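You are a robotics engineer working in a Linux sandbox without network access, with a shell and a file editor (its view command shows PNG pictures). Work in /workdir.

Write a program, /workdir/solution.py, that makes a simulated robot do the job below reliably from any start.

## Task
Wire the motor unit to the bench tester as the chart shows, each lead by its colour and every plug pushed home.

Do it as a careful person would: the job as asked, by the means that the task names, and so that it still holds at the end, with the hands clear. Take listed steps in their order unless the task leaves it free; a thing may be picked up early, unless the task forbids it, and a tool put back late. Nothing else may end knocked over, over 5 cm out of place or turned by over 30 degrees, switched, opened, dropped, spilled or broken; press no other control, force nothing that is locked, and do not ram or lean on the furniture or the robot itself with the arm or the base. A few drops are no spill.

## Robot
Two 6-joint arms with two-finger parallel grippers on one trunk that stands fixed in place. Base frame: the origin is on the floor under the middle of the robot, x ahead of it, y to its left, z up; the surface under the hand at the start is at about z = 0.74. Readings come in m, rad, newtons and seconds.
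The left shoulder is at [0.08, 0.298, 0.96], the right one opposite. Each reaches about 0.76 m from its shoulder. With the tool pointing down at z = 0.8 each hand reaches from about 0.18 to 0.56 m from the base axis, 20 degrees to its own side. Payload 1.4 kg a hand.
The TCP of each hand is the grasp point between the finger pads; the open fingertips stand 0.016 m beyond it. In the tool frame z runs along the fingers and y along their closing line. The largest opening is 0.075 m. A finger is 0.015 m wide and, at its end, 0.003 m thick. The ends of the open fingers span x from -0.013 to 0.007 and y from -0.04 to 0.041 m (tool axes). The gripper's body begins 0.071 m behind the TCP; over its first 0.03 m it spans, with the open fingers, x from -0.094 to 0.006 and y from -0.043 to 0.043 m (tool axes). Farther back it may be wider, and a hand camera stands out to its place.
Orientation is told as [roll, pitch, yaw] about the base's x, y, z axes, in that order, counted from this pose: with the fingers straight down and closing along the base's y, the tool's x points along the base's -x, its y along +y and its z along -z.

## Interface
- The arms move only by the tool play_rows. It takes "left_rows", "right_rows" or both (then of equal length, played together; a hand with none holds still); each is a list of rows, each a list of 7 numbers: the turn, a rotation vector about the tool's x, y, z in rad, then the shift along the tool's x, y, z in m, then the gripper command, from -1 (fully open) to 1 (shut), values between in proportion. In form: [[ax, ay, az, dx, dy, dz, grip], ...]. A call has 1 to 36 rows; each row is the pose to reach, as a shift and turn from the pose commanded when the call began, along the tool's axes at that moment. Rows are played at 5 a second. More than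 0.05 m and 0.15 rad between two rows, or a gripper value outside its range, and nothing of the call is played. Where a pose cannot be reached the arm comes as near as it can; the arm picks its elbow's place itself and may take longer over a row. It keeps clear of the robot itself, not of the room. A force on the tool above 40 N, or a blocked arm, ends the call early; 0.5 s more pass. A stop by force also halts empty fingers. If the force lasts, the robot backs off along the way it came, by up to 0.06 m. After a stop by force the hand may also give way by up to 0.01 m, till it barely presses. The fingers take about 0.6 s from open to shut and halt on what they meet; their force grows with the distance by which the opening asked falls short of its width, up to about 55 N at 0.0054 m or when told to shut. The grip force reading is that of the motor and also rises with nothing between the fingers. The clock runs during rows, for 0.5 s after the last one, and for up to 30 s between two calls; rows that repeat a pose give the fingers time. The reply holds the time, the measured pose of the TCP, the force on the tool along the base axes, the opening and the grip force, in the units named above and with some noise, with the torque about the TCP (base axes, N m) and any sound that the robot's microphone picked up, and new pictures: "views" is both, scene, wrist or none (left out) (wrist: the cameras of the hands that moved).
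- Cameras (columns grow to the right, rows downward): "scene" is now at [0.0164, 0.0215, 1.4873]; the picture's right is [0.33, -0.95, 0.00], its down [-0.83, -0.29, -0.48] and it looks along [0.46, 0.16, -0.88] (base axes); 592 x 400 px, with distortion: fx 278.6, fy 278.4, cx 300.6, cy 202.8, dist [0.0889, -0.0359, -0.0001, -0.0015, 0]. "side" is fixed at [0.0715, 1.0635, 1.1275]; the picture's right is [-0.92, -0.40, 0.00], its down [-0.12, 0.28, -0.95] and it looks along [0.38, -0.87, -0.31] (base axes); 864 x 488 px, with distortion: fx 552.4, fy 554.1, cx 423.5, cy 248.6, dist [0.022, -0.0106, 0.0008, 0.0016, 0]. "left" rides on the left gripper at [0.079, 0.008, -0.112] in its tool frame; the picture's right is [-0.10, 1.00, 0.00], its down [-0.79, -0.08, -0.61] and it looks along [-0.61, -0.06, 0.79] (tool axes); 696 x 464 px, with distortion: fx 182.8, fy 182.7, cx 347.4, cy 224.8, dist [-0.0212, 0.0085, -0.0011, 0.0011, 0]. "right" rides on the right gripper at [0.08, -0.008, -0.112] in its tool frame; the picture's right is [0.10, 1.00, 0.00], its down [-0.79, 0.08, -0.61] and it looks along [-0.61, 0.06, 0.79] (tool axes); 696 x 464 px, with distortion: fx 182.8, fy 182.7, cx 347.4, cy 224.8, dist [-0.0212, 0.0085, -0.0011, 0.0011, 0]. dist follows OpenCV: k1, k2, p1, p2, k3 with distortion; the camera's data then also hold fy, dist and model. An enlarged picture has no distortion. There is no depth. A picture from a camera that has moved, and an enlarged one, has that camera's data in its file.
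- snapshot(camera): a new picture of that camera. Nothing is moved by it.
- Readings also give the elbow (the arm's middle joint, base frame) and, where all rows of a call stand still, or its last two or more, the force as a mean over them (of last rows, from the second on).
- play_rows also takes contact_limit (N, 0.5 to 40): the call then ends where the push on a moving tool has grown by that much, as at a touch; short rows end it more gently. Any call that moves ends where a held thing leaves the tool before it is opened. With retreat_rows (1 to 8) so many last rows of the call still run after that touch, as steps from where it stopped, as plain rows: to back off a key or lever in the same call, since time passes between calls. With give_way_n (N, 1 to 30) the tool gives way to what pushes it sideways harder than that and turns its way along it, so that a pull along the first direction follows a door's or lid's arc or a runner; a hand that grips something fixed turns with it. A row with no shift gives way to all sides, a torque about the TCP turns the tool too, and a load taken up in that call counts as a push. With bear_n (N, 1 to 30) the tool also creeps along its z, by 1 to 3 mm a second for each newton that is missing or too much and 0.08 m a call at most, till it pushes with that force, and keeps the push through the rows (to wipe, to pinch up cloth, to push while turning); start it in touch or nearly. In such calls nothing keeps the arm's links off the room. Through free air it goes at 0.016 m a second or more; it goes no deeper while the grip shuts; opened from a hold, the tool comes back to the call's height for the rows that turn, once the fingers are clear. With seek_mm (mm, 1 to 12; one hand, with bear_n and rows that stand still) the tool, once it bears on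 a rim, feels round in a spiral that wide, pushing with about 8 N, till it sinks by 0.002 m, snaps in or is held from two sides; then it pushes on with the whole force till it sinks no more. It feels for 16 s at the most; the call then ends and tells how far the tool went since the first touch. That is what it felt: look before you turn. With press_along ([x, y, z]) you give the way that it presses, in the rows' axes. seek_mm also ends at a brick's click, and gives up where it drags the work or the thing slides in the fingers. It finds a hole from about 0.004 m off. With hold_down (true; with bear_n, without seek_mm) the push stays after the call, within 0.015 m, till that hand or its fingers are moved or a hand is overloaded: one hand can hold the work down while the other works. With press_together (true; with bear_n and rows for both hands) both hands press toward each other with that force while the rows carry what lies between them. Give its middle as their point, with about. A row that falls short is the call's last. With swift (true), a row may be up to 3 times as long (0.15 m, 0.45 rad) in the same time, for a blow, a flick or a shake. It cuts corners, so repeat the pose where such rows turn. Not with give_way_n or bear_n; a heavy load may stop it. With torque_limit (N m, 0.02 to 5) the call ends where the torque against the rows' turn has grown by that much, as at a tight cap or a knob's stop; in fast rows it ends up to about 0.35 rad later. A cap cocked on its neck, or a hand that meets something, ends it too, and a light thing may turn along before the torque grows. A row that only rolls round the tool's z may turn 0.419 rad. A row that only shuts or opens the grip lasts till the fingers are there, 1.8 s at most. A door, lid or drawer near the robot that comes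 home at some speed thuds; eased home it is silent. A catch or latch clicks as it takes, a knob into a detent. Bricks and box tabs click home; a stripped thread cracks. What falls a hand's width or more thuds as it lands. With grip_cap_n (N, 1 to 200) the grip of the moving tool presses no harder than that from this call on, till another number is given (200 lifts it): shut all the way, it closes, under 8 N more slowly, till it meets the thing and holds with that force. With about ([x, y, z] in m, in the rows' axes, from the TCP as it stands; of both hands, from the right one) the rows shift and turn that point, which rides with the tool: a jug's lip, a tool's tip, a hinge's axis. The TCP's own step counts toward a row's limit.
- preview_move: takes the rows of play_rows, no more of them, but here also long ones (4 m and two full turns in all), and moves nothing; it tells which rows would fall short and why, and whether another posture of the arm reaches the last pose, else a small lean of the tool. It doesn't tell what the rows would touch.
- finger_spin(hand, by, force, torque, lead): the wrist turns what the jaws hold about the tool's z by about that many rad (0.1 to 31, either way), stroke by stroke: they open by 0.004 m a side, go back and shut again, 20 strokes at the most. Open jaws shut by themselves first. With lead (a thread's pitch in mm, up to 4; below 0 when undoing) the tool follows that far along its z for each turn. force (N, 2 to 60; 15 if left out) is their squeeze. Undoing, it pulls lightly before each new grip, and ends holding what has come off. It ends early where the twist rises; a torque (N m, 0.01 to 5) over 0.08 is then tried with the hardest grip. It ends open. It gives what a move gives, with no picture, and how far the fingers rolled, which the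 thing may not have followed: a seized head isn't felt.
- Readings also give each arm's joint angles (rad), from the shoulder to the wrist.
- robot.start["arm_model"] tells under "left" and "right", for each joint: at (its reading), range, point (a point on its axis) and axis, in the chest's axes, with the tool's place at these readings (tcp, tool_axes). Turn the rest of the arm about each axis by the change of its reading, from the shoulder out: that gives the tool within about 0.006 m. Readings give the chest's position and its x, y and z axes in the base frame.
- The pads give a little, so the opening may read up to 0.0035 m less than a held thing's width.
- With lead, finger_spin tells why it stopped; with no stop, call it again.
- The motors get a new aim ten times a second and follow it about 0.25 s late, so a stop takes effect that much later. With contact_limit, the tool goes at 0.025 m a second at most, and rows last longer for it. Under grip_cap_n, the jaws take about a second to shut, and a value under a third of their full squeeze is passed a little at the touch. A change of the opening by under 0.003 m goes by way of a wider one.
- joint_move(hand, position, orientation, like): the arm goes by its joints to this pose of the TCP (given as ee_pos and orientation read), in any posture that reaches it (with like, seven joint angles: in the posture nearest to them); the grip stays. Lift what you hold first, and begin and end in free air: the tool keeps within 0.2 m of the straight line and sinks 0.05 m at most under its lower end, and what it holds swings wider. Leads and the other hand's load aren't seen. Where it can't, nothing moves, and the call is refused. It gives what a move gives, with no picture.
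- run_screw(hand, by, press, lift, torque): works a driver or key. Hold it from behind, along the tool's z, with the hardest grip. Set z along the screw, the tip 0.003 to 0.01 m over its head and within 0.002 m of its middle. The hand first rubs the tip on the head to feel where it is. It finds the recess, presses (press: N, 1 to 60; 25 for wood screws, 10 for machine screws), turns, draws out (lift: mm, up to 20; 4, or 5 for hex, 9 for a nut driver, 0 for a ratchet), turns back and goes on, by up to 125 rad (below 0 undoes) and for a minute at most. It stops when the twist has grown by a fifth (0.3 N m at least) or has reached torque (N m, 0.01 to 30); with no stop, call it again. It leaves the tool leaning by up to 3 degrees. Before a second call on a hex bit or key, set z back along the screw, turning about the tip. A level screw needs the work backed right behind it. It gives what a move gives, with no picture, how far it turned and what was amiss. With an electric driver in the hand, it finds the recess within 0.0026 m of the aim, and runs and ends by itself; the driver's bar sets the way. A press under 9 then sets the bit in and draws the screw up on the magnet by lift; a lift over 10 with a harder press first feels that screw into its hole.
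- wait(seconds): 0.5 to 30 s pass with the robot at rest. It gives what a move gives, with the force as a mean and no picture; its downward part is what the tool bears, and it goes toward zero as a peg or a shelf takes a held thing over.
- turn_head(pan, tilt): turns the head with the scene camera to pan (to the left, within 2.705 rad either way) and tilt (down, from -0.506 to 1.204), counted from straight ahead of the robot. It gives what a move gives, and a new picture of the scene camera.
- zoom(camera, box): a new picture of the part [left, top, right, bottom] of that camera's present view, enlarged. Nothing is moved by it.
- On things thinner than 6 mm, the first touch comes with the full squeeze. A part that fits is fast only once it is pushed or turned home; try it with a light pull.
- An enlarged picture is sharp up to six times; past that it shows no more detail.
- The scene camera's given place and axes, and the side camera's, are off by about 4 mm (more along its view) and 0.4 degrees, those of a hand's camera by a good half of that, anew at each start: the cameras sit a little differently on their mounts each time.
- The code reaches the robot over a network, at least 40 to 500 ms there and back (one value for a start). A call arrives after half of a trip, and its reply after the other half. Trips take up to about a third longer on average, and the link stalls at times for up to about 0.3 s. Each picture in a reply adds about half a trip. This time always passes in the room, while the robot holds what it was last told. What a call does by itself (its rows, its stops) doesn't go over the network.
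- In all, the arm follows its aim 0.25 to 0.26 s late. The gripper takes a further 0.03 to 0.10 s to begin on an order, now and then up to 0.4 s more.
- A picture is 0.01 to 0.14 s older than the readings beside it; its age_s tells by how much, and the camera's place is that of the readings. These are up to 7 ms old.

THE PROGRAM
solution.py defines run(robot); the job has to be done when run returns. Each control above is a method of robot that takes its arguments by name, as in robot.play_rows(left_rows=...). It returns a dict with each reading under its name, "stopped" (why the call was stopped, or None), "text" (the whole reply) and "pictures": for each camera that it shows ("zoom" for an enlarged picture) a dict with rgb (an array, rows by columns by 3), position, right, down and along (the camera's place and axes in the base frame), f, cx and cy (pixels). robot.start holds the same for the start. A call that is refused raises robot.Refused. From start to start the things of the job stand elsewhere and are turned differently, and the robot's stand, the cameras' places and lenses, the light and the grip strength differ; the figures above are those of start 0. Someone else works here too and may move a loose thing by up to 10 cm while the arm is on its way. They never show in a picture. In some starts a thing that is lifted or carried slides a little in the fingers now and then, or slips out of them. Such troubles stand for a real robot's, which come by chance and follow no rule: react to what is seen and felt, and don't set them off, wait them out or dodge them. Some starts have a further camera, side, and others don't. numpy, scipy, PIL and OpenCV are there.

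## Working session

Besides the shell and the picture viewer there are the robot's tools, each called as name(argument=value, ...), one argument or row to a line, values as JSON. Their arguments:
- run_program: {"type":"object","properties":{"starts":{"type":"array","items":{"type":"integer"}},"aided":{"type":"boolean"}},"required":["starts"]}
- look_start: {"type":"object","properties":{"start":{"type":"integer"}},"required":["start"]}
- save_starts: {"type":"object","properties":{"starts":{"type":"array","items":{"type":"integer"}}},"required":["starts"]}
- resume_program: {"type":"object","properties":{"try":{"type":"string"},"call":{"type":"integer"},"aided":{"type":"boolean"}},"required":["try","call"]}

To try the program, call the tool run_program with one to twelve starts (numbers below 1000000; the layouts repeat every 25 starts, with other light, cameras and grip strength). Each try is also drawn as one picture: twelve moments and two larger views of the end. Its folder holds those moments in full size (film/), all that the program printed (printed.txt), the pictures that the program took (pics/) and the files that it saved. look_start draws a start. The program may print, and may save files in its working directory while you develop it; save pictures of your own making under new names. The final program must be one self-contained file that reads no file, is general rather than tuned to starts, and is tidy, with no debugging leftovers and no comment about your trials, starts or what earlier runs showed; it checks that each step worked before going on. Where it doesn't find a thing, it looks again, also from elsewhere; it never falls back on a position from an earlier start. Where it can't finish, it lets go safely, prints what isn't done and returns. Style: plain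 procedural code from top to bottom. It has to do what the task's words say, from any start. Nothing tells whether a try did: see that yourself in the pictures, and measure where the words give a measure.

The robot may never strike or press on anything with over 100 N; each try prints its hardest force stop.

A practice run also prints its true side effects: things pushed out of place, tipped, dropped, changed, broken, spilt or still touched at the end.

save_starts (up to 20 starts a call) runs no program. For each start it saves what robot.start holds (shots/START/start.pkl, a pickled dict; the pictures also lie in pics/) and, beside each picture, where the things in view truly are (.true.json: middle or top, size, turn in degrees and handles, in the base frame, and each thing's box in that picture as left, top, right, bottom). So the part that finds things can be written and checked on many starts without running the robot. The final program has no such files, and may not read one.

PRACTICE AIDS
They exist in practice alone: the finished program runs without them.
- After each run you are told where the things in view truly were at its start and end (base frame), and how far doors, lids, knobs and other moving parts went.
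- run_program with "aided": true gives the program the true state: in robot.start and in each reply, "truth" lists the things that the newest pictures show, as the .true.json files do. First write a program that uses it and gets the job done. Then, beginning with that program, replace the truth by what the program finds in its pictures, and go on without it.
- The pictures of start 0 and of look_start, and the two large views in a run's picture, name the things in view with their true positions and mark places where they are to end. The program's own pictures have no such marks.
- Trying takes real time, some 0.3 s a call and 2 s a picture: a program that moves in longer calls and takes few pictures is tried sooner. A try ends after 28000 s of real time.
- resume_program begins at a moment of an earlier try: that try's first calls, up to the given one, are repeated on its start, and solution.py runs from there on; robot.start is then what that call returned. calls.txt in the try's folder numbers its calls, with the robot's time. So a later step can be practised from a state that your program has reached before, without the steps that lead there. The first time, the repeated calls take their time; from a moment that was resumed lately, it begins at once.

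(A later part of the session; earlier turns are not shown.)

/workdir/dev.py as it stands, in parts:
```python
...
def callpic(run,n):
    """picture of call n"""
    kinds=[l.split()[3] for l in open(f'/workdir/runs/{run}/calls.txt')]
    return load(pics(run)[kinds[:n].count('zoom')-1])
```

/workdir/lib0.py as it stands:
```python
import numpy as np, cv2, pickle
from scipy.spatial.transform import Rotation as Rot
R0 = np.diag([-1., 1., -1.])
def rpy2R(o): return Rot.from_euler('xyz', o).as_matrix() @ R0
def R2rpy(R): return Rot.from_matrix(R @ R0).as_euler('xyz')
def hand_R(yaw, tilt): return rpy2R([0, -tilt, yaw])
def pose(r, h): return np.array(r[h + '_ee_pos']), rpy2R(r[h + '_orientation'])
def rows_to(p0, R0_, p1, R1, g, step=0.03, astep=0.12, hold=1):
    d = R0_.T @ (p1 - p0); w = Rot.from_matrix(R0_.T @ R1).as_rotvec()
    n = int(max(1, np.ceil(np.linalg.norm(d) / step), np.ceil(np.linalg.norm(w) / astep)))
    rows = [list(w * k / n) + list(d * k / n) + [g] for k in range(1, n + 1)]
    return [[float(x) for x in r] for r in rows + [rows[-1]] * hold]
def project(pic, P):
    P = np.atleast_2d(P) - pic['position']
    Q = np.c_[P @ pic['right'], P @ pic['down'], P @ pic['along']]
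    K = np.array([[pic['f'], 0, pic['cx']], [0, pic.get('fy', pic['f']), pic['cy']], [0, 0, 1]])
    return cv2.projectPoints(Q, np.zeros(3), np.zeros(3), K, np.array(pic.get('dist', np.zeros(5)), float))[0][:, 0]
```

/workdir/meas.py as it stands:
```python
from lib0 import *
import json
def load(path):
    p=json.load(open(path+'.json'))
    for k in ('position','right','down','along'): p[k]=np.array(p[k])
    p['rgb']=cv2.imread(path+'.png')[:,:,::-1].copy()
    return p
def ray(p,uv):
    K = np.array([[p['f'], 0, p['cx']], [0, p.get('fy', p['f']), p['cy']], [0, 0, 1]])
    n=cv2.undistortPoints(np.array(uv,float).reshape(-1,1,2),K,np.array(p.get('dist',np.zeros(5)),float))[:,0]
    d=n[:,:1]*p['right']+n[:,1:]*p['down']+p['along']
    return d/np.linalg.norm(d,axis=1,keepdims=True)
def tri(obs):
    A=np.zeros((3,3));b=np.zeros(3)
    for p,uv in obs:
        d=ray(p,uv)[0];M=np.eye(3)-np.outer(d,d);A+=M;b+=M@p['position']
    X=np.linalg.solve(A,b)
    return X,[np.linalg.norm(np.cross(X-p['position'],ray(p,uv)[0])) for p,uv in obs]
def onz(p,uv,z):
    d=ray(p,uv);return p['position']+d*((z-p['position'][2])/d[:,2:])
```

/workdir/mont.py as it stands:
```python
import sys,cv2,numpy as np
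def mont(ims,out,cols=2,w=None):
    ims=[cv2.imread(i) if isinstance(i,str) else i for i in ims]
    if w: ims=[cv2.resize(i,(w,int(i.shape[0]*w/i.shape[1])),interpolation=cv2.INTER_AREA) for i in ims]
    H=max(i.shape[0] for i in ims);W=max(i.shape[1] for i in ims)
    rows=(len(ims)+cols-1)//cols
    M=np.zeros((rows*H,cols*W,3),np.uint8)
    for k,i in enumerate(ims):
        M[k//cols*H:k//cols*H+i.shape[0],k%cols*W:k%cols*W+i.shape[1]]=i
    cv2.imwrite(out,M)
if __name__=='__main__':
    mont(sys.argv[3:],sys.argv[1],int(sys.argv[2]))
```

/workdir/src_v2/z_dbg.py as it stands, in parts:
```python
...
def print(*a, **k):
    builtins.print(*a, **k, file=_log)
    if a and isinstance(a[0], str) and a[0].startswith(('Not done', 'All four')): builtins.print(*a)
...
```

```bash
cd /workdir; python3 summ.py 022; grep -v -e '^  *#[0-9]* *face' -e '^      held' -e '^    tip' runs/022_start1017/log.txt | cut -c1-230 | head -150
```

```text
022_start1012 <Tb 26s Fz13> Tb4 Mb4 Mg4 Tg4 My4 Mr4 Tr5 <Ty 306s CLEAR> Ty4 | min -0.4 OK
022_start1013 Tb5 Mb4 Mg4 Tg4 My4 Mr3 Tr4 Ty5 | min 0.1 OK
022_start1014 <Tb 24s CLEAR> Mb5 Tb5 Mg4 Tg5 My4 Mr4 Tr4 <Ty 338s CLEAR> Ty4 | min -0.3 OK
022_start1015 Tb5 Mb4 Mg5 Tg4 My3 Mr4 Tr5 <Ty 366s CLEAR> Ty4 | min -1.0 OK
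022_start1016 <Mb 10s stopped*1> Tb2(53s room*2 NOSNAP fit0.54) <Tb 81s stopped*1> Tb6 Mb5 <Mg 169s stopped*1> Mg4 Tg5 My3 <Mr 312s stopped*1> Mr4 Tr4 <Ty 408s CLEAR w0.0022 rehover> Ty3 | min -0.1 OK
022_start1017 <Mb 9s stopped*1> Tb4 Mb4 Mg6 Tg4 <My 194s CLEAR w0.0306> <My 214s CLEAR w0.0> <My 238s CLEAR> <My 238s CLEAR> <My 238s CLEAR> <My 238s CLEAR> <Mr 238s CLEAR w0.0029> <Mr 275s w0.0306 stopped*1> Mr0(312s NOSNAP fit0.32) <Mr 331s CLEAR> <Mr 331s CLEAR> Tr4 My4 <Mr 433s CLEAR> <Mr 433s CLEAR> <Mr 433s CLEAR> <Mr 433s CLEAR> <Mr 433s CLEAR> <Mr 433s CLEAR> <Mr 433s CLEAR> <Mr 433s CLEAR> <Mr 450s CLEAR> <Mr 450s CLEAR> <Mr 450s CLEAR> <Mr 450s CLEAR> <Mr 450s CLEAR> <Mr 450s CLEAR> <Mr 450s CLEAR> <Mr 450s CLEAR> | min -0.5 low plug is not home in socket 4 from the left of the tester
022_start1018 <Tb 26s stopped*1> Tb8(41s MISS) Mb4 <Tg 125s stopped*1> Mg1(140s stopped*1 room*1 NOSNAP) Mg4 Tg5 My4 Mr1(286s room*1 NOSNAP) Mr4 <Tr 345s Fz11> Tr1(362s stopped*1 room*1 NOSNAP) <Tr 380s Fz12> Tr4 <Ty 423s CLEAR stopped*1 short> <Ty 450s Fz10> Ty5 | min 0.3 OK
022_start1019 Tb5 Mb4 Mg5(135s room*4) Tg3 My5 Mr4 Tr4 <Ty 327s CLEAR> Ty4 | min -0.1 OK
022_start1020 <Tb 21s CLEAR> Mb5(35s short) Tb5 Mg4 Tg5 My1(208s room*1 NOSNAP) My4 Mr4 Tr4 <Ty 338s CLEAR> Ty1(378s stopped*1 room*1 NOSNAP) Ty4 | min 0.4 OK
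022_start1021 <Tb 22s CLEAR> Mb4 Tb4 Mg1(142s stopped*1 room*1 NOSNAP) Mg4 Tg5 Mr4 My1(279s stopped*1 room*1 NOSNAP) My4 Tr3 Ty4 | min -0.6 OK
022_start1022 <Tb 24s rehover> Tb4 Mb4 <Mg 96s stopped*1> <Tg 109s Fz11> Mg3 Tg5 My2(189s NOSNAP fit0.52) My4 Mr4 Tr4 <Ty 330s CLEAR> <Ty 357s stopped*1> Ty4 | min -0.8 OK
022_start1023 <Tb 24s CLEAR> Mb4 Tb5 Mg5 Tg4 My3 Mr4 Tr4 <Ty 316s CLEAR> <Ty 343s Fz11> Ty4 | min -0.6 OK
  #4   #5 motor unit [0.5638 0.2704 0.7884] -0.40085051638175906 0.3787272 237
  #6   #7 tester [ 0.5708 -0.2092  0.7749] -0.3947088849583868 1.0494787 181
  #8   #9   #10   #11   #12   #13 found motor unit blue [0.3686 0.3966 0.7475] 64.0 clutter 0.0
=== 9 s motor unit blue try 1  left
  grasp is left [0.   0.75 0.  ]
  #17   hover [-8.1 -5.5 -7.4] 0.0
  #20   tips [ 3.5  3.9 -1.4] [-2.7 -1.3  4.5]
  grasp [ -2.1  -4.3 -22.6] [63.  -0.2] fit 0.82 F [0.6, -1.1, 2.9]
  ! 21 play_rows stopped in row 11 (left hand): the force on the tool changed by as much as was asked; the commanded pose now lies on the row's line, as far along as the tool got
  #22   grasp [ 2.  -2.2 -2.1] [63.1  0. ] fit 0.81 F [-0.1, -2.2, 3.5]
  width 0.0126 55.8 [-0.8, 0.1, -0.2]
  #24 found tester blue [ 0.3875 -0.3487  0.7475] -60.0 clutter 0.0
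=== 27 s tester blue try 1  right
  grasp is right [0.   0.75 0.  ]
  #28   hover [  0.  -17.3  -6.4] 0.0
  #31   tips [-1.9 -0.6 -0.8] [ 0.8 -2.   0.4]
  grasp [  9.    2.8 -20.2] [-64.1  -1. ] fit 0.87 F [1.1, 1.9, 0.8]
  #33   grasp [ 1.7  0.4 -0.7] [-64.1  -1. ] fit 0.76 F [-1.2, 0.3, 2.9]
  width 0.0126 55.9 [0.3, 0.8, 0.6]
=== 43 s tester blue try 1 carry
  ! 43 play_rows heard: snap
    home heard: snap [-24.6, -0.9, 5.2]
=== 72 s motor unit blue try 1 carry
  ! 56 play_rows heard: snap
    home heard: snap [-15.2, 0.0, -0.6]
  #61 found motor unit green [0.5289 0.4768 0.7475] 65.0 clutter 0.0
=== 100 s motor unit green try 1  left
  gaps [32. 21. 42.  9. 51.  9. 57.  0. 62.]
  grasp is left [0.   0.75 0.  ]
  #65   hover [-12.7 -14.3  -8.2] 0.0
  #68   tips [-0.2 -0.5 -0. ] [-2.3 -1.4  4.1]
  grasp [  3.5  -6.5 -21.4] [64.6 -0.5] fit 0.8 F [0.2, 0.4, 1.8]
  #70   grasp [ 2.1  0.3 -1.9] [64.9 -0.4] fit 0.77 F [-5.8, -3.3, 7.7]
  width 0.0128 55.9 [-2.9, -2.2, 5.5]
  #72 found tester green [ 0.417  -0.2567  0.7474] -73.0 clutter 0.0
=== 116 s tester green try 1  right
  grasp is right [0.   0.75 0.  ]
  #76   hover [  1.9 -20.9  -4.4] 0.0
  #79   tips [-0.  -0.5 -0.2] [ 0.5 -2.1  0.9]
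  grasp [  6.7   2.  -20.3] [-77.3  -0.3] fit 0.83 F [-1.0, -0.2, 1.2]
  #81   grasp [-1.1  0.4 -0.4] [-77.1  -0.7] fit 0.78 F [-3.1, 0.6, 3.2]
  width 0.0126 55.9 [-3.8, -1.1, 2.0]
=== 131 s motor unit green try 1 carry
    push [12.6  0.8 -3.4]
    push [20.8  0.9 -7. ]
  ! 95 play_rows heard: snap
    home heard: snap [-12.7, -2.1, -4.9]
=== 166 s tester green try 1 carry
  ! 108 play_rows heard: snap
    home heard: snap [-17.9, -1.1, -2.1]
  #113 found motor unit yellow [0.5341 0.3902 0.7476] 63.0 clutter 0.097
  #114 found motor unit red [0.5398 0.3634 0.7475] 39.0 clutter 0.111
=== 194 s motor unit yellow try 1  left
  gaps [0. 0. 2. 0. 0. 0. 0. 0. 3.]
=== 194 s motor unit yellow try 1 None left
  gaps [0. 0. 0. 0. 0. 3. 5. 0. 0.]
  ! 115 preview_move left hand would fall short: row 1, 2, 8, 9, 10, 11, 13 (row 1: joint 4 at its end (1 is at the shoulder); short by 0.13 m and 0.175 rad; no clear posture reaches the last pose from here; it does with the tool 
  ! 116 preview_move left hand would fall short: row 1, 2, 3, 4, 5, 6, 7, 8, 9, 10, 11, 12, 13 (row 1: joint 6 at its end (1 is at the shoulder); short by 0.212 m and 1.117 rad; no clear posture reaches the last pose from here)
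  ! 117 preview_move left hand would fall short: row 1, 2, 3, 4, 5, 6, 7, 8, 9, 10, 11, 12, 13 (row 1: joint 6 at its end (1 is at the shoulder); short by 0.227 m and 1.187 rad; no clear posture reaches the last pose from here)
  grasp is left [ 0.8  -0.3  -0.03]
  #121   hover [-10.9 -22.1 -10. ] 0.0
  #124   tips [0. 0. 0.] [-2.3 -1.4  4.1]
  grasp [ -3.2   0.1 -21.6] [60.6  3.8] fit 0.3 F [-1.8, 0.9, 1.2]
  width 0.0306 0.0 [-1.8, 0.9, 1.2]
  #128 found motor unit yellow [0.5341 0.3902 0.7476] 63.0 clutter 0.097
  #129 found motor unit red [0.5399 0.3635 0.7475] 39.0 clutter 0.111
=== 214 s motor unit yellow try 2  left
  gaps [0. 0. 2. 0. 0. 0. 0. 0. 3.]
=== 214 s motor unit yellow try 2 None left
  gaps [0. 0. 0. 0. 0. 3. 5. 0. 0.]
  ! 130 preview_move left hand would fall short: row 1, 2, 8, 9, 10, 11, 13 (row 1: joint 4 at its end (1 is at the shoulder); short by 0.13 m and 0.175 rad; no clear posture reaches the last pose from here; it does with the tool 
  ! 131 preview_move left hand would fall short: row 1, 2, 3, 4, 5, 6, 7, 8, 9, 10, 11, 12, 13 (row 1: joint 6 at its end (1 is at the shoulder); short by 0.212 m and 1.117 rad; no clear posture reaches the last pose from here)
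  ! 132 preview_move left hand would fall short: row 1, 2, 3, 4, 5, 6, 7, 8, 9, 10, 11, 12, 13 (row 1: joint 6 at its end (1 is at the shoulder); short by 0.227 m and 1.169 rad; no clear posture reaches the last pose from here)
  ! 133 preview_move left hand would fall short: row 1, 2, 3, 4, 5, 6, 7, 8, 9, 10, 11, 12, 13 (row 1: joint 6 at its end (1 is at the shoulder); short by 0.194 m and 0.855 rad; no clear posture reaches the last pose from here)
  grasp is left [-0.8   0.75 -0.03]
  #137   hover [ -9.9 -11.6 -11.1] 0.0
  #140   tips [0. 0. 0.] [-2.3 -1.4  4.1]
  grasp [  1.4  -9.5 -22.8] [62.1  0. ] fit 0.75 F [-1.7, 0.7, 2.6]
  #142   grasp [-1.3  5.8 -3.7] [62.8  1.6] fit 0.68 F [-4.0, -0.4, 7.2]
  width 0.0 42.9 [-1.2, -0.1, 3.8]
  #147 found motor unit yellow [0.5344 0.3956 0.7476] 70.0 clutter 0.003
=== 238 s motor unit yellow try 3  left
=== 238 s motor unit yellow try 3 None left
  gaps [ 0.  0.  0.  0.  0.  1. 13.  0.  0.]
  ! 148 preview_move left hand would fall short: row 1, 2, 3, 4, 5, 6, 7, 8, 9, 10, 11, 12, 13 (row 1: joint 4 at its end (1 is at the shoulder); short by 0.18 m and 0.227 rad; no clear posture reaches the last pose from here; it 
  ! 149 preview_move left hand would fall short: row 1 (row 1: joint 4 at its end (1 is at the shoulder); short by 0.025 m and 0.017 rad; another posture of the arm reaches the last pose)
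  ! 150 preview_move left hand would fall short: row 1, 2 (row 1: joint 4 at its end (1 is at the shoulder); short by 0.107 m and 0.157 rad; another posture of the arm reaches the last pose)
  ! 151 preview_move left hand would fall short: row 1, 2, 3, 4, 5, 6, 7, 8, 9, 10, 11, 12, 13 (row 1: joint 6 at its end (1 is at the shoulder); short by 0.205 m and 0.96 rad; no clear posture reaches the last pose from here)
  ! 152 preview_move left hand would fall short: row 1, 2, 3, 4, 5, 6, 7, 8, 9, 10, 11, 12, 13 (row 1: joint 6 at its end (1 is at the shoulder); short by 0.19 m and 0.925 rad; no clear posture reaches the last pose from here)
  ! 153 preview_move left hand would fall short: row 1, 2, 4, 8, 9, 10, 11, 12, 13 (row 1: joint 4 at its end (1 is at the shoulder); short by 0.089 m and 0.559 rad; no clear posture reaches the last pose from here; it does with t
  ! 154 preview_move left hand would fall short: row 1, 2, 3, 4, 5, 6, 7, 8, 9, 10, 11, 12, 13 (row 1: joint 6 at its end (1 is at the shoulder); short by 0.22 m and 1.222 rad; no clear posture reaches the last pose from here)
  ! 155 preview_move left hand would fall short: row 1, 2, 3, 4, 5, 6, 7, 8, 9, 10, 11, 12, 13 (row 1: joint 6 at its end (1 is at the shoulder); short by 0.236 m and 1.274 rad; no clear posture reaches the last pose from here)
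  ! 156 preview_move left hand would fall short: row 1, 2, 3, 4, 5, 6, 7, 8, 9, 10, 11, 12, 13 (row 1: joint 6 at its end (1 is at the shoulder); short by 0.227 m and 1.239 rad; no clear posture reaches the last pose from here; it
=== 238 s motor unit yellow try 3 None right
  gaps [ 0.  0.  0.  0.  0.  1. 13.  0.  0.]
  ! 157 preview_move right hand would fall short: row 1, 2, 3, 4, 5, 6, 7, 8, 9, 10, 11, 12, 13 (row 1: joint 4 at its end (1 is at the shoulder); short by 0.61 m and 1.379 rad; no clear posture reaches the last pose from here)
  ! 158 preview_move right hand would fall short: row 1, 2, 3, 4, 5, 6, 7, 8, 9, 10, 11, 12, 13 (row 1: joint 4 at its end (1 is at the shoulder); short by 0.45 m and 1.204 rad; no clear posture reaches the last pose from here)
  ! 159 preview_move right hand would fall short: row 1, 2, 3, 4, 5, 6, 7, 8, 9, 10, 11, 12, 13 (row 1: joint 4 at its end (1 is at the shoulder); short by 0.608 m and 1.588 rad; no clear posture reaches the last pose from here)
  ! 160 preview_move right hand would fall short: row 1, 2, 3, 4, 5, 6, 7, 8, 9, 10, 11, 12, 13 (row 1: joint 4, 6 at its end (1 is at the shoulder); short by 0.663 m and 0.89 rad; no clear posture reaches the last pose from here)
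  ! 161 preview_move right hand would fall short: row 1, 2, 3, 4, 5, 6, 7, 8, 9, 10, 11, 12, 13 (row 1: joint 6 at its end (1 is at the shoulder); short by 0.637 m and 0.925 rad; no clear posture reaches the last pose from here)
  ! 162 preview_move right hand would fall short: row 1, 2, 3, 4, 5, 6, 7, 8, 9, 10, 11, 12, 13 (row 1: joint 4 at its end (1 is at the shoulder); short by 0.785 m and 0.332 rad; no clear posture reaches the last pose from here)
  ! 163 preview_move right hand would fall short: row 1, 2, 3, 4, 5, 6, 7, 8, 9, 10, 11, 12, 13 (row 1: joint 6 at its end (1 is at the shoulder); short by 0.622 m and 0.681 rad; no clear posture reaches the last pose from here)
  ! 164 preview_move right hand would fall short: row 1, 2, 3, 4, 5, 6, 7, 8, 9, 10, 11, 12, 13 (row 1: joint 6 at its end (1 is at the shoulder); short by 0.624 m and 0.611 rad; no clear posture reaches the last pose from here)
  ! 165 preview_move right hand would fall short: row 1, 2, 3, 4, 5, 6, 7, 8, 9, 10, 11, 12, 13 (row 1: joint 6 at its end (1 is at the shoulder); short by 0.591 m and 0.663 rad; no clear posture reaches the last pose from here)
  #166 found motor unit yellow [0.5344 0.3955 0.7476] 70.0 clutter 0.002
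=== 238 s motor unit yellow try 4  left
=== 238 s motor unit yellow try 4 None left
  gaps [ 0.  0.  0.  0.  0.  1. 13.  0.  0.]
  ! 167 preview_move left hand would fall short: row 1, 2, 3, 4, 5, 6, 7, 8, 9, 10, 11, 12, 13 (row 1: joint 4 at its end (1 is at the shoulder); short by 0.18 m and 0.227 rad; no clear posture reaches the last pose from here; it 
  ! 168 preview_move left hand would fall short: row 1 (row 1: joint 4 at its end (1 is at the shoulder); short by 0.025 m and 0.017 rad; another posture of the arm reaches the last pose)
  ! 169 preview_move left hand would fall short: row 1, 2 (row 1: joint 4 at its end (1 is at the shoulder); short by 0.107 m and 0.157 rad; another posture of the arm reaches the last pose)
  ! 170 preview_move left hand would fall short: row 1, 2, 3, 4, 5, 6, 7, 8, 9, 10, 11, 12, 13 (row 1: joint 6 at its end (1 is at the shoulder); short by 0.205 m and 0.96 rad; no clear posture reaches the last pose from here)
  ! 171 preview_move left hand would fall short: row 1, 2, 3, 4, 5, 6, 7, 8, 9, 10, 11, 12, 13 (row 1: joint 6 at its end (1 is at the shoulder); short by 0.19 m and 0.925 rad; no clear posture reaches the last pose from here)
  ! 172 preview_move left hand would fall short: row 1, 2, 4, 8, 9, 10, 11, 12, 13 (row 1: joint 4 at its end (1 is at the shoulder); short by 0.089 m and 0.559 rad; no clear posture reaches the last pose from here; it does with t
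  ! 173 preview_move left hand would fall short: row 1, 2, 3, 4, 5, 6, 7, 8, 9, 10, 11, 12, 13 (row 1: joint 6 at its end (1 is at the shoulder); short by 0.22 m and 1.222 rad; no clear posture reaches the last pose from here)
  ! 174 preview_move left hand would fall short: row 1, 2, 3, 4, 5, 6, 7, 8, 9, 10, 11, 12, 13 (row 1: joint 6 at its end (1 is at the shoulder); short by 0.236 m and 1.274 rad; no clear posture reaches the last pose from here)
  ! 175 preview_move left hand would fall short: row 1, 2, 3, 4, 5, 6, 7, 8, 9, 10, 11, 12, 13 (row 1: joint 6 at its end (1 is at the shoulder); short by 0.227 m and 1.239 rad; no clear posture reaches the last pose from here; it
=== 238 s motor unit yellow try 4 None right
  gaps [ 0.  0.  0.  0.  0.  1. 13.  0.  0.]
  ! 176 preview_move right hand would fall short: row 1, 2, 3, 4, 5, 6, 7, 8, 9, 10, 11, 12, 13 (row 1: joint 4 at its end (1 is at the shoulder); short by 0.61 m and 1.379 rad; no clear posture reaches the last pose from here)
  ! 177 preview_move right hand would fall short: row 1, 2, 3, 4, 5, 6, 7, 8, 9, 10, 11, 12, 13 (row 1: joint 4 at its end (1 is at the shoulder); short by 0.45 m and 1.204 rad; no clear posture reaches the last pose from here)
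  ! 178 preview_move right hand would fall short: row 1, 2, 3, 4, 5, 6, 7, 8, 9, 10, 11, 12, 13 (row 1: joint 4 at its end (1 is at the shoulder); short by 0.608 m and 1.588 rad; no clear posture reaches the last pose from here)
  ! 179 preview_move right hand would fall short: row 1, 2, 3, 4, 5, 6, 7, 8, 9, 10, 11, 12, 13 (row 1: joint 4, 6 at its end (1 is at the shoulder); short by 0.662 m and 0.89 rad; no clear posture reaches the last pose from here)
  ! 180 preview_move right hand would fall short: row 1, 2, 3, 4, 5, 6, 7, 8, 9, 10, 11, 12, 13 (row 1: joint 6 at its end (1 is at the shoulder); short by 0.637 m and 0.925 rad; no clear posture reaches the last pose from here)
  ! 181 preview_move right hand would fall short: row 1, 2, 3, 4, 5, 6, 7, 8, 9, 10, 11, 12, 13 (row 1: joint 4 at its end (1 is at the shoulder); short by 0.785 m and 0.332 rad; no clear posture reaches the last pose from here)
  ! 182 preview_move right hand would fall short: row 1, 2, 3, 4, 5, 6, 7, 8, 9, 10, 11, 12, 13 (row 1: joint 6 at its end (1 is at the shoulder); short by 0.622 m and 0.681 rad; no clear posture reaches the last pose from here)
  ! 183 preview_move right hand would fall short: row 1, 2, 3, 4, 5, 6, 7, 8, 9, 10, 11, 12, 13 (row 1: joint 6 at its end (1 is at the shoulder); short by 0.624 m and 0.611 rad; no clear posture reaches the last pose from here)
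  ! 184 preview_move right hand would fall short: row 1, 2, 3, 4, 5, 6, 7, 8, 9, 10, 11, 12, 13 (row 1: joint 6 at its end (1 is at the shoulder); short by 0.59 m and 0.663 rad; no clear posture reaches the last pose from here)
  #185 found motor unit red [0.5505 0.3636 0.7475] 35.0 clutter 0.029
=== 238 s motor unit red try 1  left
  gaps [0. 0. 0. 0. 0. 0. 0. 0. 0.]
=== 238 s motor unit red try 1 None left
  gaps [0. 0. 0. 0. 0. 0. 0. 0. 0.]
  grasp is left [-0.4   0.75 -0.03]
  #189   hover [-10.8 -10.9 -11.1] 0.0
  #192   tips [0. 0. 0.] [-2.3 -1.4  4.1]
  grasp [  6.   -9.4 -21.5] [34.2 -4.4] fit 0.8 F [-2.5, 0.2, 1.6]
  #194   grasp [ 2.6 -2.3 -0.6] [36.8 -2.4] fit 0.4 F [-3.1, -0.8, 1.8]
  width 0.0029 55.8 [-2.4, 0.0, 2.9]
  lay at [0.4588 0.4704 0.7475] 40.0 1.0
  #202 found motor unit red [0.4734 0.4639 0.7475] 48.0 clutter 0.179
=== 275 s motor unit red try 2  left
  grasp is left [0.   0.75 0.  ]
  #206   hover [-11.9 -14.4  -9.6] 0.0
  #209   tips [-0.1 -0.1  0.2] [-2.4 -1.3  3.8]
  grasp [  6.2  -6.3 -22.3] [48.1 -1.9] fit 0.74 F [-0.3, -1.0, 3.1]
  ! 210 play_rows stopped in row 11 (left hand): the force on the tool changed by as much as was asked; the commanded pose now lies on the row's line, as far along as the tool got
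  #211   grasp [ 1.8 -4.6 -7.3] [51.7 -1.5] fit 0.77 F [2.2, 0.2, -2.7]
  width 0.0306 0.1 [2.2, 0.2, -2.7]
  #215 found motor unit red [0.4802 0.4649 0.7475] 52.0 clutter 0.147
```

View /workdir/runs/022_start1017/film.png

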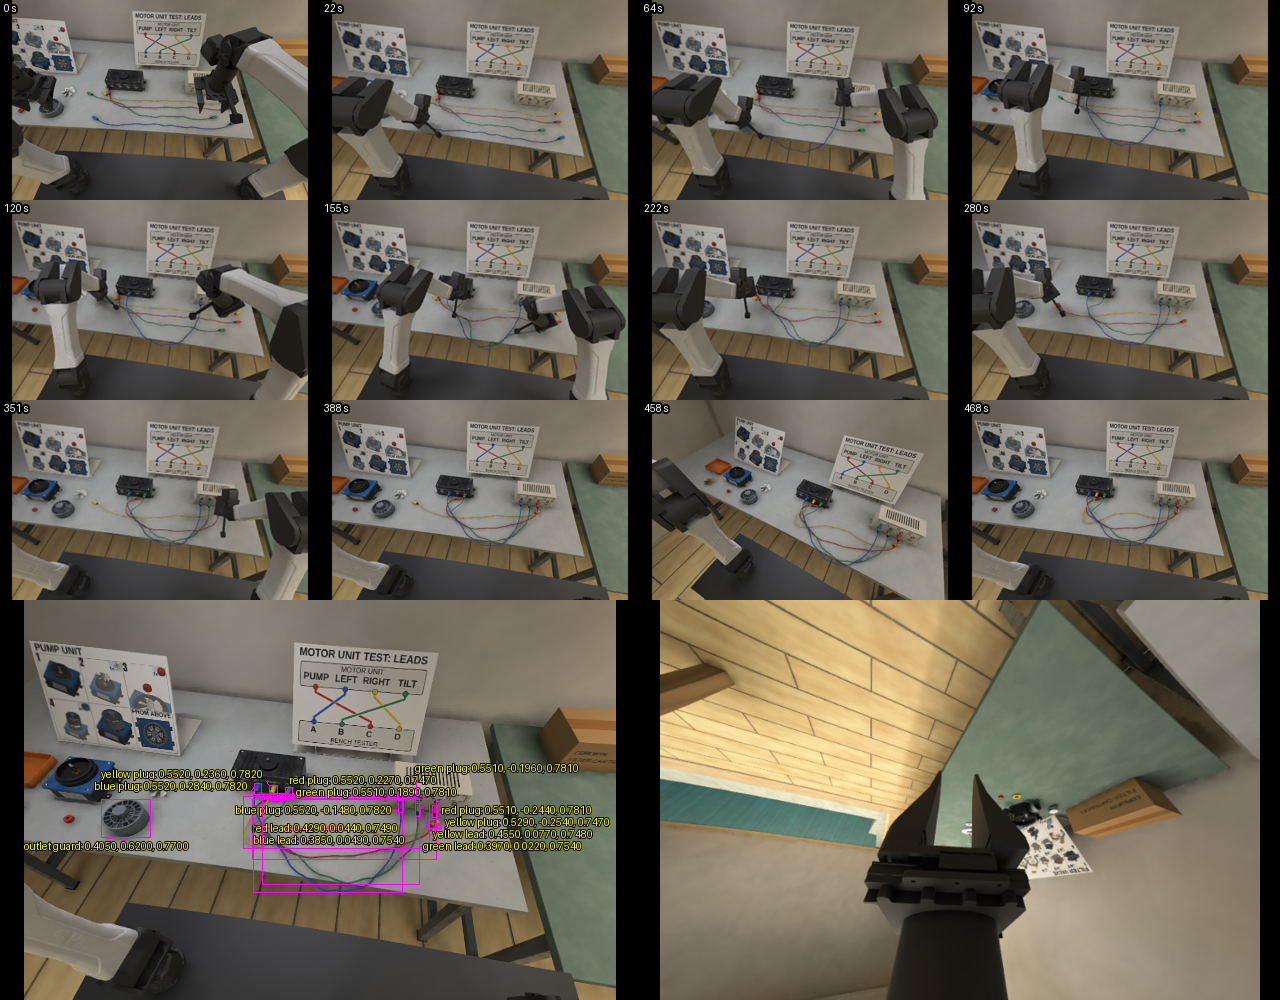

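```bash
cd /workdir; grep -v -e preview_move runs/022_start1017/log.txt | awk '/#215/{f=1} f' | cut -c1-200 | head -90
```

```text
  #215 found motor unit red [0.4802 0.4649 0.7475] 52.0 clutter 0.147
=== 296 s motor unit red try 3  left
  grasp is left [0.14 0.75 0.  ]
  #219   hover [-12.8 -14.6  -7.3] 0.0
  #222   tips [ 0. -0. -0.] [-2.4 -1.3  3.8]
  grasp [  7.4  -6.5 -24.2] [51.6 -1.7] fit 0.82 F [0.1, -0.4, 2.4]
  #224   grasp [ 2.2 -1.6 -1.8] [52.  -1.8] fit 0.77 F [-5.0, -3.3, 9.9]
  width 0.013 56.2 [-1.3, -0.7, 4.4]
=== 312 s motor unit red try 3 carry
  #227       face 58 of 65 237
      held [-0.3  0.1  7.1] [-45.9  -3.9] fit 0.32 F [-4.6, 1.9, 0.5]
  #234 found motor unit red [0.5563 0.2416 0.7476] -61.0 clutter 0.0
=== 331 s motor unit red try 4  left
  gaps [0. 0. 0. 0. 0. 0. 0. 0. 0.]
=== 331 s motor unit red try 4 None left
  gaps [0. 0. 0. 0. 0. 0. 0. 0. 0.]
=== 331 s motor unit red try 4 None right
  gaps [0. 0. 0. 0. 0. 0. 0. 0. 0.]
  #235 found tester red [ 0.4797 -0.2727  0.7475] -47.0 clutter 0.0
=== 331 s tester red try 1  right
  grasp is right [0.   0.75 0.  ]
  #239   hover [  1.5 -13.8  -4.7] 0.0
  #242   tips [-0.4  0.2  0.6] [ 0.5 -2.3  0.2]
  grasp [  8.8   1.5 -22. ] [-51.2  -1.4] fit 0.89 F [-3.3, -0.9, 1.3]
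  #244   grasp [ 0.9 -0.7 -0.8] [-51.2  -1.3] fit 0.83 F [-3.0, -0.1, 3.0]
  width 0.0126 55.8 [-3.1, -1.5, 2.5]
=== 347 s tester red try 1 carry
  #247       face 63 of 88 181
      held [-2.1 -0.  14.7] [-47.5  -0.3] fit 0.85 F [-2.8, 0.7, 1.8]
    tip [-30.9   0.9   3.4] [-1.5  0.1]
  #249       face 67 of 85 181
      held [-2.1 -0.  14.8] [-47.5  -0.1] fit 0.83 F [-3.7, 0.1, 0.5]
    tip [-9.1 -0.3  1. ] [0.4 0.6]
  #251       face 70 of 88 181
      held [-1.9  0.1 14.7] [-47.6  -0.2] fit 0.83 F [-4.3, -0.7, 1.2]
    tip [-2.3 -0.1  0.3] [0.5 0.3]
  #253       face 71 of 93 181
      held [-2.1  0.4 14.8] [-47.7  -0.3] fit 0.82 F [-12.6, -0.9, 3.0]
    tip [ 5.5 -0.1 -0.3] [ 0.4 -0.4]
  ! 254 play_rows heard: snap
    home heard: snap [-8.7, 1.6, 1.5]
  #259   #260   #261   #262   #263   #265   #266   #267   #268   #269   #271   #272   #273   #274   #275   #277 check motor unit green home [-0.   0.7  0. ] 0.87
check motor unit yellow out [0. 0. 0.] 0.0
check motor unit blue home [ 0.7 -0.1  0. ] 0.86
check motor unit red out [0. 0. 0.] 0.0
  #278 check tester blue home [0.5 0.1 0. ] 0.84
check tester green home [-0.3 -0.   0. ] 0.84
check tester red home [ 0.  -0.1  0. ] 0.84
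check tester yellow out [0. 0. 0.] 0.0
  #279 found motor unit yellow [0.4843 0.4935 0.7476] 79.0 clutter 0.0
=== 388 s motor unit yellow try 5  left
  gaps [56. 37. 71. 29. 82. 20. 90.  0. 97.]
  grasp is left [0.   0.75 0.  ]
  #283   hover [-14.3 -16.4  -3.4] 0.0
  #286   tips [-0.2 -0.2 -0.3] [-2.  -1.2  4. ]
  grasp [  7.2  -5.7 -22.7] [78.  -5.7] fit 0.87 F [0.7, -0.8, 1.1]
  #288   grasp [ 1.2 -1.8 -1. ] [78.1 -5.6] fit 0.9 F [-5.7, -3.6, 7.5]
  width 0.0126 55.6 [-5.8, -1.7, 6.8]
=== 404 s motor unit yellow try 5 carry
  #291       face 56 of 82 237
      held [-5.7 -0.1 15.1] [-47.4   0.5] fit 0.74 F [-3.7, 0.3, 1.8]
    tip [-20.7   1.6   9.2] [-0.1  1.2]
  #293       face 49 of 73 237
      held [-6.2 -0.4 15.6] [-47.1   0.5] fit 0.74 F [-4.1, 1.5, 1.4]
    tip [-9.3 -0.3  1.3] [-0.5  0.6]
  #295       face 46 of 66 237
      held [-5.7 -0.3 16.1] [-47.3   0.4] fit 0.75 F [-3.3, 0.4, 1.0]
    tip [-2.4  0.2 -0.3] [-0.5  0.4]
  #297       face 51 of 67 237
      held [-6.  -0.1 15.9] [-47.5   0.3] fit 0.77 F [-6.5, 0.3, 5.7]
    tip [ 6.1 -0.4 -0.3] [-0.4 -0.1]
  ! 298 play_rows heard: snap
    home heard: snap [-25.6, 1.1, 6.0]
  #303 found motor unit red [0.5561 0.2411 0.7477] 120.0 clutter 0.042
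=== 433 s motor unit red try 5  left
  gaps [0. 0. 0. 0. 0. 0. 0. 0. 0.]
=== 433 s motor unit red try 5 None left
  gaps [0. 0. 0. 0. 0. 0. 0. 0. 0.]
=== 433 s motor unit red try 5 None right
  gaps [0. 0. 0. 0. 0. 0. 0. 0. 0.]
  #304 found motor unit red [0.556  0.2412 0.7477] 120.0 clutter 0.041
=== 433 s motor unit red try 6  left
  gaps [0. 0. 0. 0. 0. 0. 0. 0. 0.]
=== 433 s motor unit red try 6 None left
  gaps [0. 0. 0. 0. 0. 0. 0. 0. 0.]
=== 433 s motor unit red try 6 None right
  gaps [0. 0. 0. 0. 0. 0. 0. 0. 0.]
  #305 found motor unit red [0.5561 0.2412 0.7477] 120.0 clutter 0.041
=== 433 s motor unit red try 7  left
  gaps [0. 0. 0. 0. 0. 0. 0. 0. 0.]
```

```bash
cd /workdir; cat dev.py; ls runs/022_start1017 runs/022_start1017/film; ls runs/022_start1017/pics | wc -l
```

```text
import pickle,json,glob,sys,time
DEBUG=True
for f in sorted(glob.glob('/workdir/src/[a-f]_*.py')): exec(open(f).read())
from meas import load
from mont import mont
np.set_printoptions(precision=4,suppress=True,linewidth=200)
def pics(run): return sorted(f[:-4] for f in glob.glob(f'/workdir/runs/{run}/pics/*_zoom.png'))
def callpic(run,n):
    """picture of call n"""
    kinds=[l.split()[3] for l in open(f'/workdir/runs/{run}/calls.txt')]
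    return load(pics(run)[kinds[:n].count('zoom')-1])
runs/022_start1017:
calls.txt
film
film.png
log.txt
pics
printed.txt
solution.py

runs/022_start1017/film:
00_0s.png
01_22s.png
02_64s.png
03_92s.png
04_120s.png
05_155s.png
06_222s.png
07_280s.png
08_351s.png
09_388s.png
10_458s.png
11_468s.png
314
```

```bash
cd /workdir; cat mont.py; sed -n 222,236p runs/022_start1017/calls.txt | cut -c1-200; cat > t20.py <<'E'
exec(open('dev.py').read())
r='022_start1017'
ims=[callpic(r,n)['rgb'] for n in (215,222,224,227,234,303)]
import cv2
ims=[cv2.resize(i,(640,430)) for i in ims]
cv2.imwrite('tmp/m.png',np.vstack([np.hstack(ims[i:i+2]) for i in (0,2,4)])[:,:,::-1])
E
python3 t20.py
```

```text
import sys,cv2,numpy as np
def mont(ims,out,cols=2,w=None):
    ims=[cv2.imread(i) if isinstance(i,str) else i for i in ims]
    if w: ims=[cv2.resize(i,(w,int(i.shape[0]*w/i.shape[1])),interpolation=cv2.INTER_AREA) for i in ims]
    H=max(i.shape[0] for i in ims);W=max(i.shape[1] for i in ims)
    rows=(len(ims)+cols-1)//cols
    M=np.zeros((rows*H,cols*W,3),np.uint8)
    for k,i in enumerate(ims):
        M[k//cols*H:k//cols*H+i.shape[0],k%cols*W:k%cols*W+i.shape[1]]=i
    cv2.imwrite(out,M)
if __name__=='__main__':
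    mont(sys.argv[3:],sys.argv[1],int(sys.argv[2]))
222 306.1 s zoom
223 310.1 s play_rows
224 310.3 s zoom
225 312.0 s play_rows
226 315.8 s play_rows
227 316.0 s zoom
228 318.5 s play_rows
229 321.2 s play_rows
230 324.4 s play_rows
231 325.9 s play_rows
232 327.6 s play_rows
233 331.3 s play_rows
234 331.4 s zoom
235 332.0 s zoom
236 332.4 s preview_move
```

View /workdir/tmp/m.png

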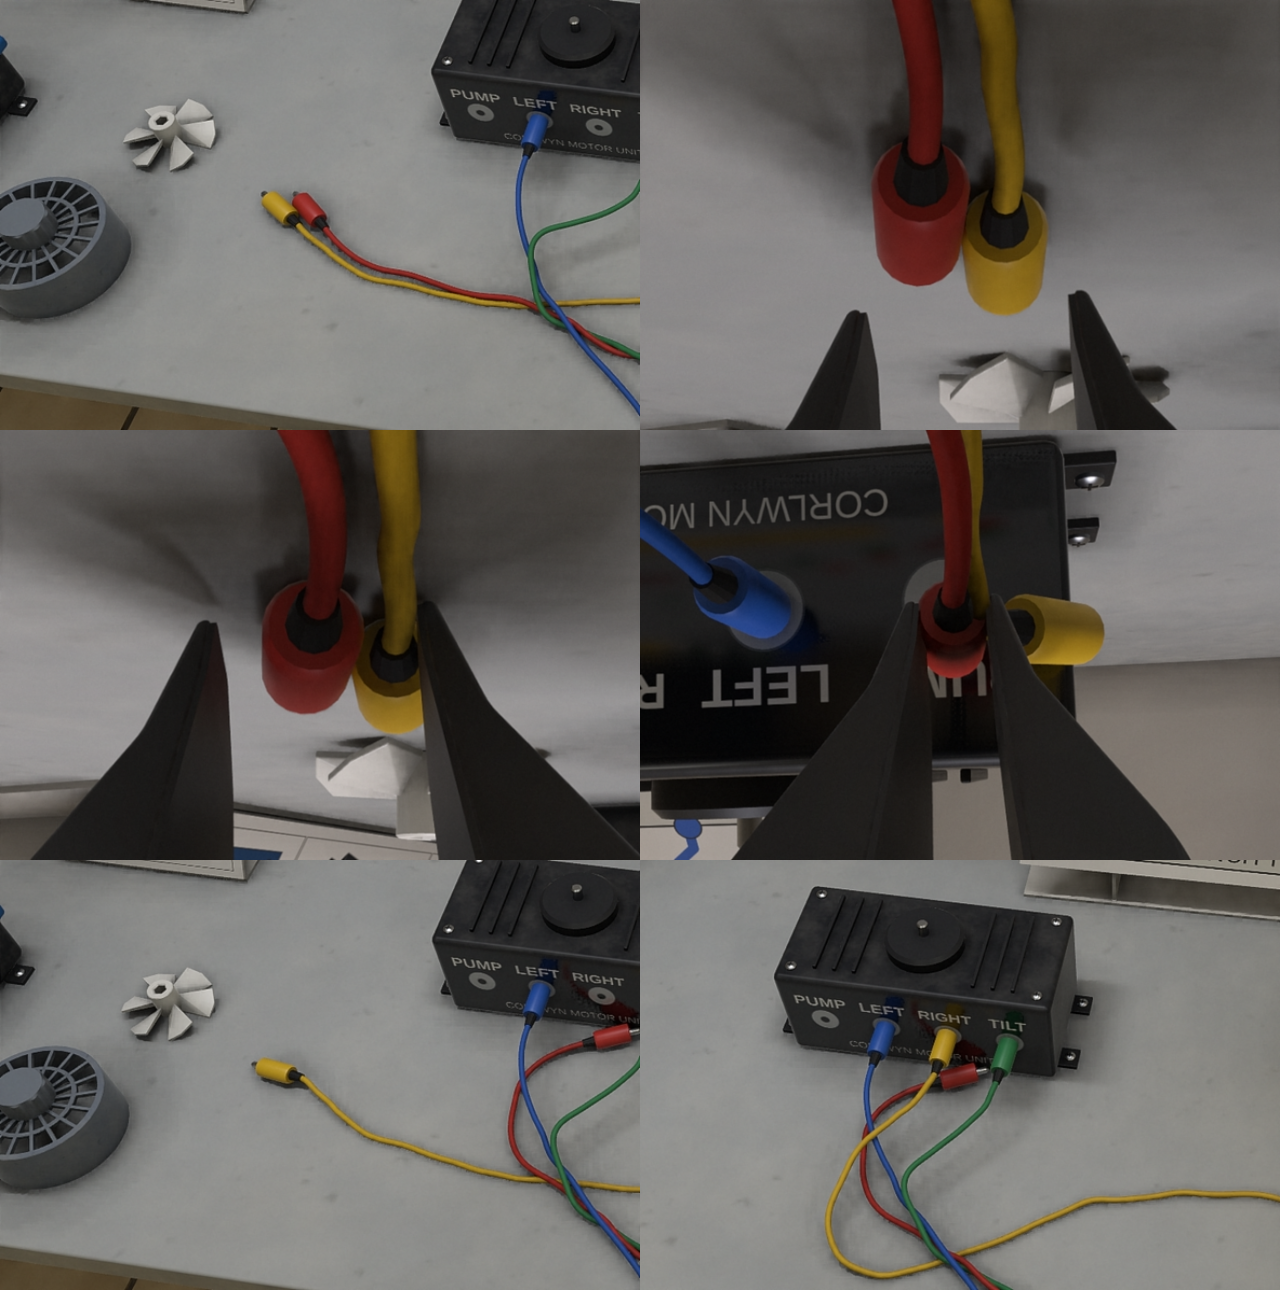

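```bash
cd /workdir; cp -r src src_v3; grep -l "arm_model" *.py; for f in exh.py exc.py; do echo "--- $f"; head -40 $f; done; ls shots | head -30; cat meas.py | head -30
```

```text
ex9.py
ident.py
solution.py
--- exh.py
LOG=[]
st={}
def call(name,**k):
    r=getattr(st['robot'],name)(**k)
    LOG.append((name,k,r))
    if 'left_ee_pos' in r:
        st['r']=r
        h=st.get('h','left')
        print(len(LOG),name,{a:b for a,b in k.items() if 'rows' not in a},'stop',r['stopped'],'|',*[r[h+'_'+x] for x in('ee_pos','orientation','force','torque','grip_width','grip_force')])
        extra=[l for l in r['text'].split('\n') if not l.startswith(('time','left','right','chest','head'))]
        if extra: print('    ',extra)
    else: print(len(LOG),name,k,r['text'][:300])
    return r
def go(h,p,R,g=-1,step=0.03,hold=1,**k):
    st['h']=h
    p0,Rr=pose(st['r'],h)
    return call('play_rows',**{h+'_rows':rows_to(p0,Rr,np.array(p),R,g,step=step,hold=hold)},**k)
def rel(h,d,g,n=1,hold=1,w=(0,0,0),**k):
    st['h']=h
    p0,Rr=pose(st['r'],h)
    d=Rr.T@np.array(d,float); w=Rr.T@np.array(w,float)
    rows=[[float(x) for x in np.r_[w*i/n,d*i/n,g]] for i in range(1,n+1)]
    return call('play_rows',**{h+'_rows':rows+[rows[-1]]*hold},**k)
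def zoom_at(cam,P,w,pic):
    u,v=project(pic,P)[0]; H,W=pic['rgb'].shape[:2]; h=w*H/W
    u=np.clip(u,w,W-w);v=np.clip(v,h,H-h)
    return call('zoom',camera=cam,box=[int(u-w),int(v-h),int(u+w),int(v+h)])
def begin(robot):
    st['robot']=robot;st['r']=robot.start
def save(): pickle.dump(LOG,open('log.pkl','wb'))
--- exc.py
np.set_printoptions(precision=4,suppress=True,linewidth=200)
T=np.radians(43)
def look(h,P,w=58):
    pic=dict(robot_pic[h]); p,R=pose(st['r'],h)
    mp,mR=mount[h]; pic['position']=p+R@mp
    pic['right'],pic['down'],pic['along']=(R@mR).T
    return zoom_at(h,P,w,pic)['pictures']['zoom']
mount={};robot_pic={}
def setup(robot):
    begin(robot)
    for h in('left','right'):
        pic=robot.start['pictures'][h];p,R=pose(robot.start,h)
        mount[h]=(R.T@(pic['position']-p),R.T@np.c_[pic['right'],pic['down'],pic['along']]);robot_pic[h]=pic
0
1
10
11
12
13
14
15
16
17
18
19
2
20
21
22
23
24
3
4
5
6
7
8
9
from lib0 import *
import json
def load(path):
    p=json.load(open(path+'.json'))
    for k in ('position','right','down','along'): p[k]=np.array(p[k])
    p['rgb']=cv2.imread(path+'.png')[:,:,::-1].copy()
    return p
def ray(p,uv):
    K = np.array([[p['f'], 0, p['cx']], [0, p.get('fy', p['f']), p['cy']], [0, 0, 1]])
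    n=cv2.undistortPoints(np.array(uv,float).reshape(-1,1,2),K,np.array(p.get('dist',np.zeros(5)),float))[:,0]
    d=n[:,:1]*p['right']+n[:,1:]*p['down']+p['along']
    return d/np.linalg.norm(d,axis=1,keepdims=True)
def tri(obs):
    A=np.zeros((3,3));b=np.zeros(3)
    for p,uv in obs:
        d=ray(p,uv)[0];M=np.eye(3)-np.outer(d,d);A+=M;b+=M@p['position']
    X=np.linalg.solve(A,b)
    return X,[np.linalg.norm(np.cross(X-p['position'],ray(p,uv)[0])) for p,uv in obs]
def onz(p,uv,z):
    d=ray(p,uv);return p['position']+d*((z-p['position'][2])/d[:,2:])
```

```bash
cd /workdir; cat > t21.py <<'E'
import glob,re
for run in sorted(glob.glob('runs/01[6-9]*')+glob.glob('runs/02*')):
    try: L=open(run+'/log.txt').read().split('\n')
    except OSError: continue
    last={}
    for i,l in enumerate(L):
        m=re.search(r'found (motor unit|tester) (\w+) (\[.*\]) (\S+) clutter (\S+)',l)
        if m: last[m[1],m[2]]=(float(m[5]),m[3],m[4])
        m=re.match(r'=== (\d+) s (motor unit|tester) (\w+) try (\d+) (None)? ?(left|right)',l)
        if m and last.get((m[2],m[3]),(0,))[0]>0.025:
            seg=[]
            for k in L[i+1:]:
                if k.startswith('==='): break
                seg.append(k)
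            w=re.search(r'width (\S+)','\n'.join(seg)); g=re.search(r'grasp is (.*)','\n'.join(seg))
            if w:
                nxt=next((j for j in range(i+1,len(L)) if re.match(rf'=== \d+ s {m[2]} {m[3]} try {m[4]} carry',L[j])),None)
                ok=None
                if nxt:
                    end=next((j for j in range(nxt+1,len(L)) if L[j].startswith('===')),len(L)); ok='home heard' in '\n'.join(L[nxt:end])
                print(run[5:],m[1],m[2],m[3],last[m[2],m[3]],g[1],w[1],ok)
E
python3 t21.py
```

```text
018_start103 9 motor unit green (0.065, '[0.3525 0.4225 0.7474]', '57.0') left [0.   0.75 0.  ] 0.0302 None
018_start103 35 motor unit green (0.102, '[0.3536 0.4271 0.7475]', '60.0') left [0.  0.3 0. ] 0.0127 None
018_start104 152 motor unit red (0.038, '[0.3466 0.4773 0.7475]', '68.0') left [0.   0.75 0.  ] 0.0127 True
018_start111 84 tester blue (0.027, '[ 0.3766 -0.0951  0.7475]', '-24.0') right [0.   0.75 0.  ] 0.0127 True
018_start118 89 tester blue (0.04, '[ 0.4206 -0.1718  0.7475]', '-23.0') right [0.   0.75 0.  ] 0.0127 True
018_start119 63 motor unit blue (0.157, '[0.3952 0.5585 0.7475]', '60.0') left [0.   0.75 0.  ] 0.0308 None
018_start119 72 motor unit blue (0.17, '[0.3952 0.5573 0.7475]', '61.0') left [0.  0.3 0. ] 0.0128 None
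018_start119 155 motor unit green (0.026, '[0.4086 0.5349 0.7474]', '53.0') left [0.  0.3 0. ] 0.0128 None
019_start100 26 tester blue (0.091, '[ 0.3236 -0.1135  0.7474]', '-63.0') right [0.28 0.75 0.  ] 0.0126 True
019_start117 213 motor unit yellow (0.106, '[0.5228 0.3646 0.7475]', '63.0') left [-0.28  0.75  0.  ] 0.0125 True
020_start117 212 motor unit yellow (0.042, '[0.5229 0.3645 0.7475]', '62.0') left [-0.28  0.75  0.  ] 0.0125 False
020_start117 245 motor unit red (0.026, '[0.5354 0.3364 0.7475]', '36.0') left [-0.56  0.75  0.  ] 0.0125 True
020_start142 158 tester green (0.059, '[ 0.5102 -0.1992  0.7475]', '-9.0') right [0.   0.75 0.  ] 0.0126 True
020_start142 197 motor unit yellow (0.115, '[0.5311 0.3831 0.7475]', '63.0') left [-0.42  0.75  0.  ] 0.0126 True
020_start153 9 motor unit green (0.067, '[0.3585 0.4209 0.7475]', '56.0') left [0.   0.75 0.  ] 0.0124 True
021_start1000 24 tester blue (0.092, '[ 0.3247 -0.1204  0.7474]', '-63.0') right [0.14 0.75 0.  ] 0.0127 True
021_start1003 9 motor unit green (0.069, '[0.3588 0.409  0.7475]', '57.0') left [0.   0.75 0.  ] 0.0127 True
021_start1004 136 motor unit red (0.039, '[0.3408 0.4757 0.7476]', '68.0') left [0.   0.75 0.  ] 0.0125 True
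022_start1017 194 motor unit yellow (0.097, '[0.5341 0.3902 0.7476]', '63.0') left [ 0.8  -0.3  -0.03] 0.0306 None
022_start1017 214 motor unit yellow (0.097, '[0.5341 0.3902 0.7476]', '63.0') left [-0.8   0.75 -0.03] 0.0 None
022_start1017 238 motor unit red (0.029, '[0.5505 0.3636 0.7475]', '35.0') left [-0.4   0.75 -0.03] 0.0029 None
022_start1017 275 motor unit red (0.179, '[0.4734 0.4639 0.7475]', '48.0') left [0.   0.75 0.  ] 0.0306 None
022_start1017 296 motor unit red (0.147, '[0.4802 0.4649 0.7475]', '52.0') left [0.14 0.75 0.  ] 0.013 False
022_start1021 263 motor unit yellow (0.03, '[0.3918 0.5256 0.7475]', '67.0') left [-0.42  0.75  0.  ] 0.0127 False
```

```bash
cd /workdir; grep -h 'check .* home' runs/0{18,19,2}*/log.txt | awk '{print $NF}' | sort -n | head -5 | tr '\n' ' '; grep -n 'zoom\|turn_head' runs/022_start1017/calls.txt | sed -n '/^259/,/^278/p' | tr '\n' ';'; cat > t20.py <<'E'
exec(open('dev.py').read())
r='022_start1017'
ims=[callpic(r,n)['rgb'] for n in (113,259,278,271)]
import cv2
ims=[cv2.resize(i,(640,430)) for i in ims]
cv2.imwrite('tmp/m.png',np.vstack([np.hstack(ims[i:i+2]) for i in (0,2)])[:,:,::-1])
E
python3 t20.py
```

```text
0.79 0.8 0.81 0.81 0.81 259:259 375.5 s zoom;260:260 376.1 s zoom;261:261 376.7 s zoom;262:262 377.3 s zoom;263:263 378.0 s zoom;264:264 379.8 s turn_head;265:265 380.0 s zoom;266:266 380.6 s zoom;267:267 381.4 s zoom;268:268 381.9 s zoom;269:269 382.6 s zoom;270:270 384.5 s turn_head;271:271 384.8 s zoom;272:272 385.2 s zoom;273:273 385.6 s zoom;274:274 386.3 s zoom;275:275 386.6 s zoom;276:276 388.5 s turn_head;277:277 388.8 s zoom;278:278 389.2 s zoom;
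```

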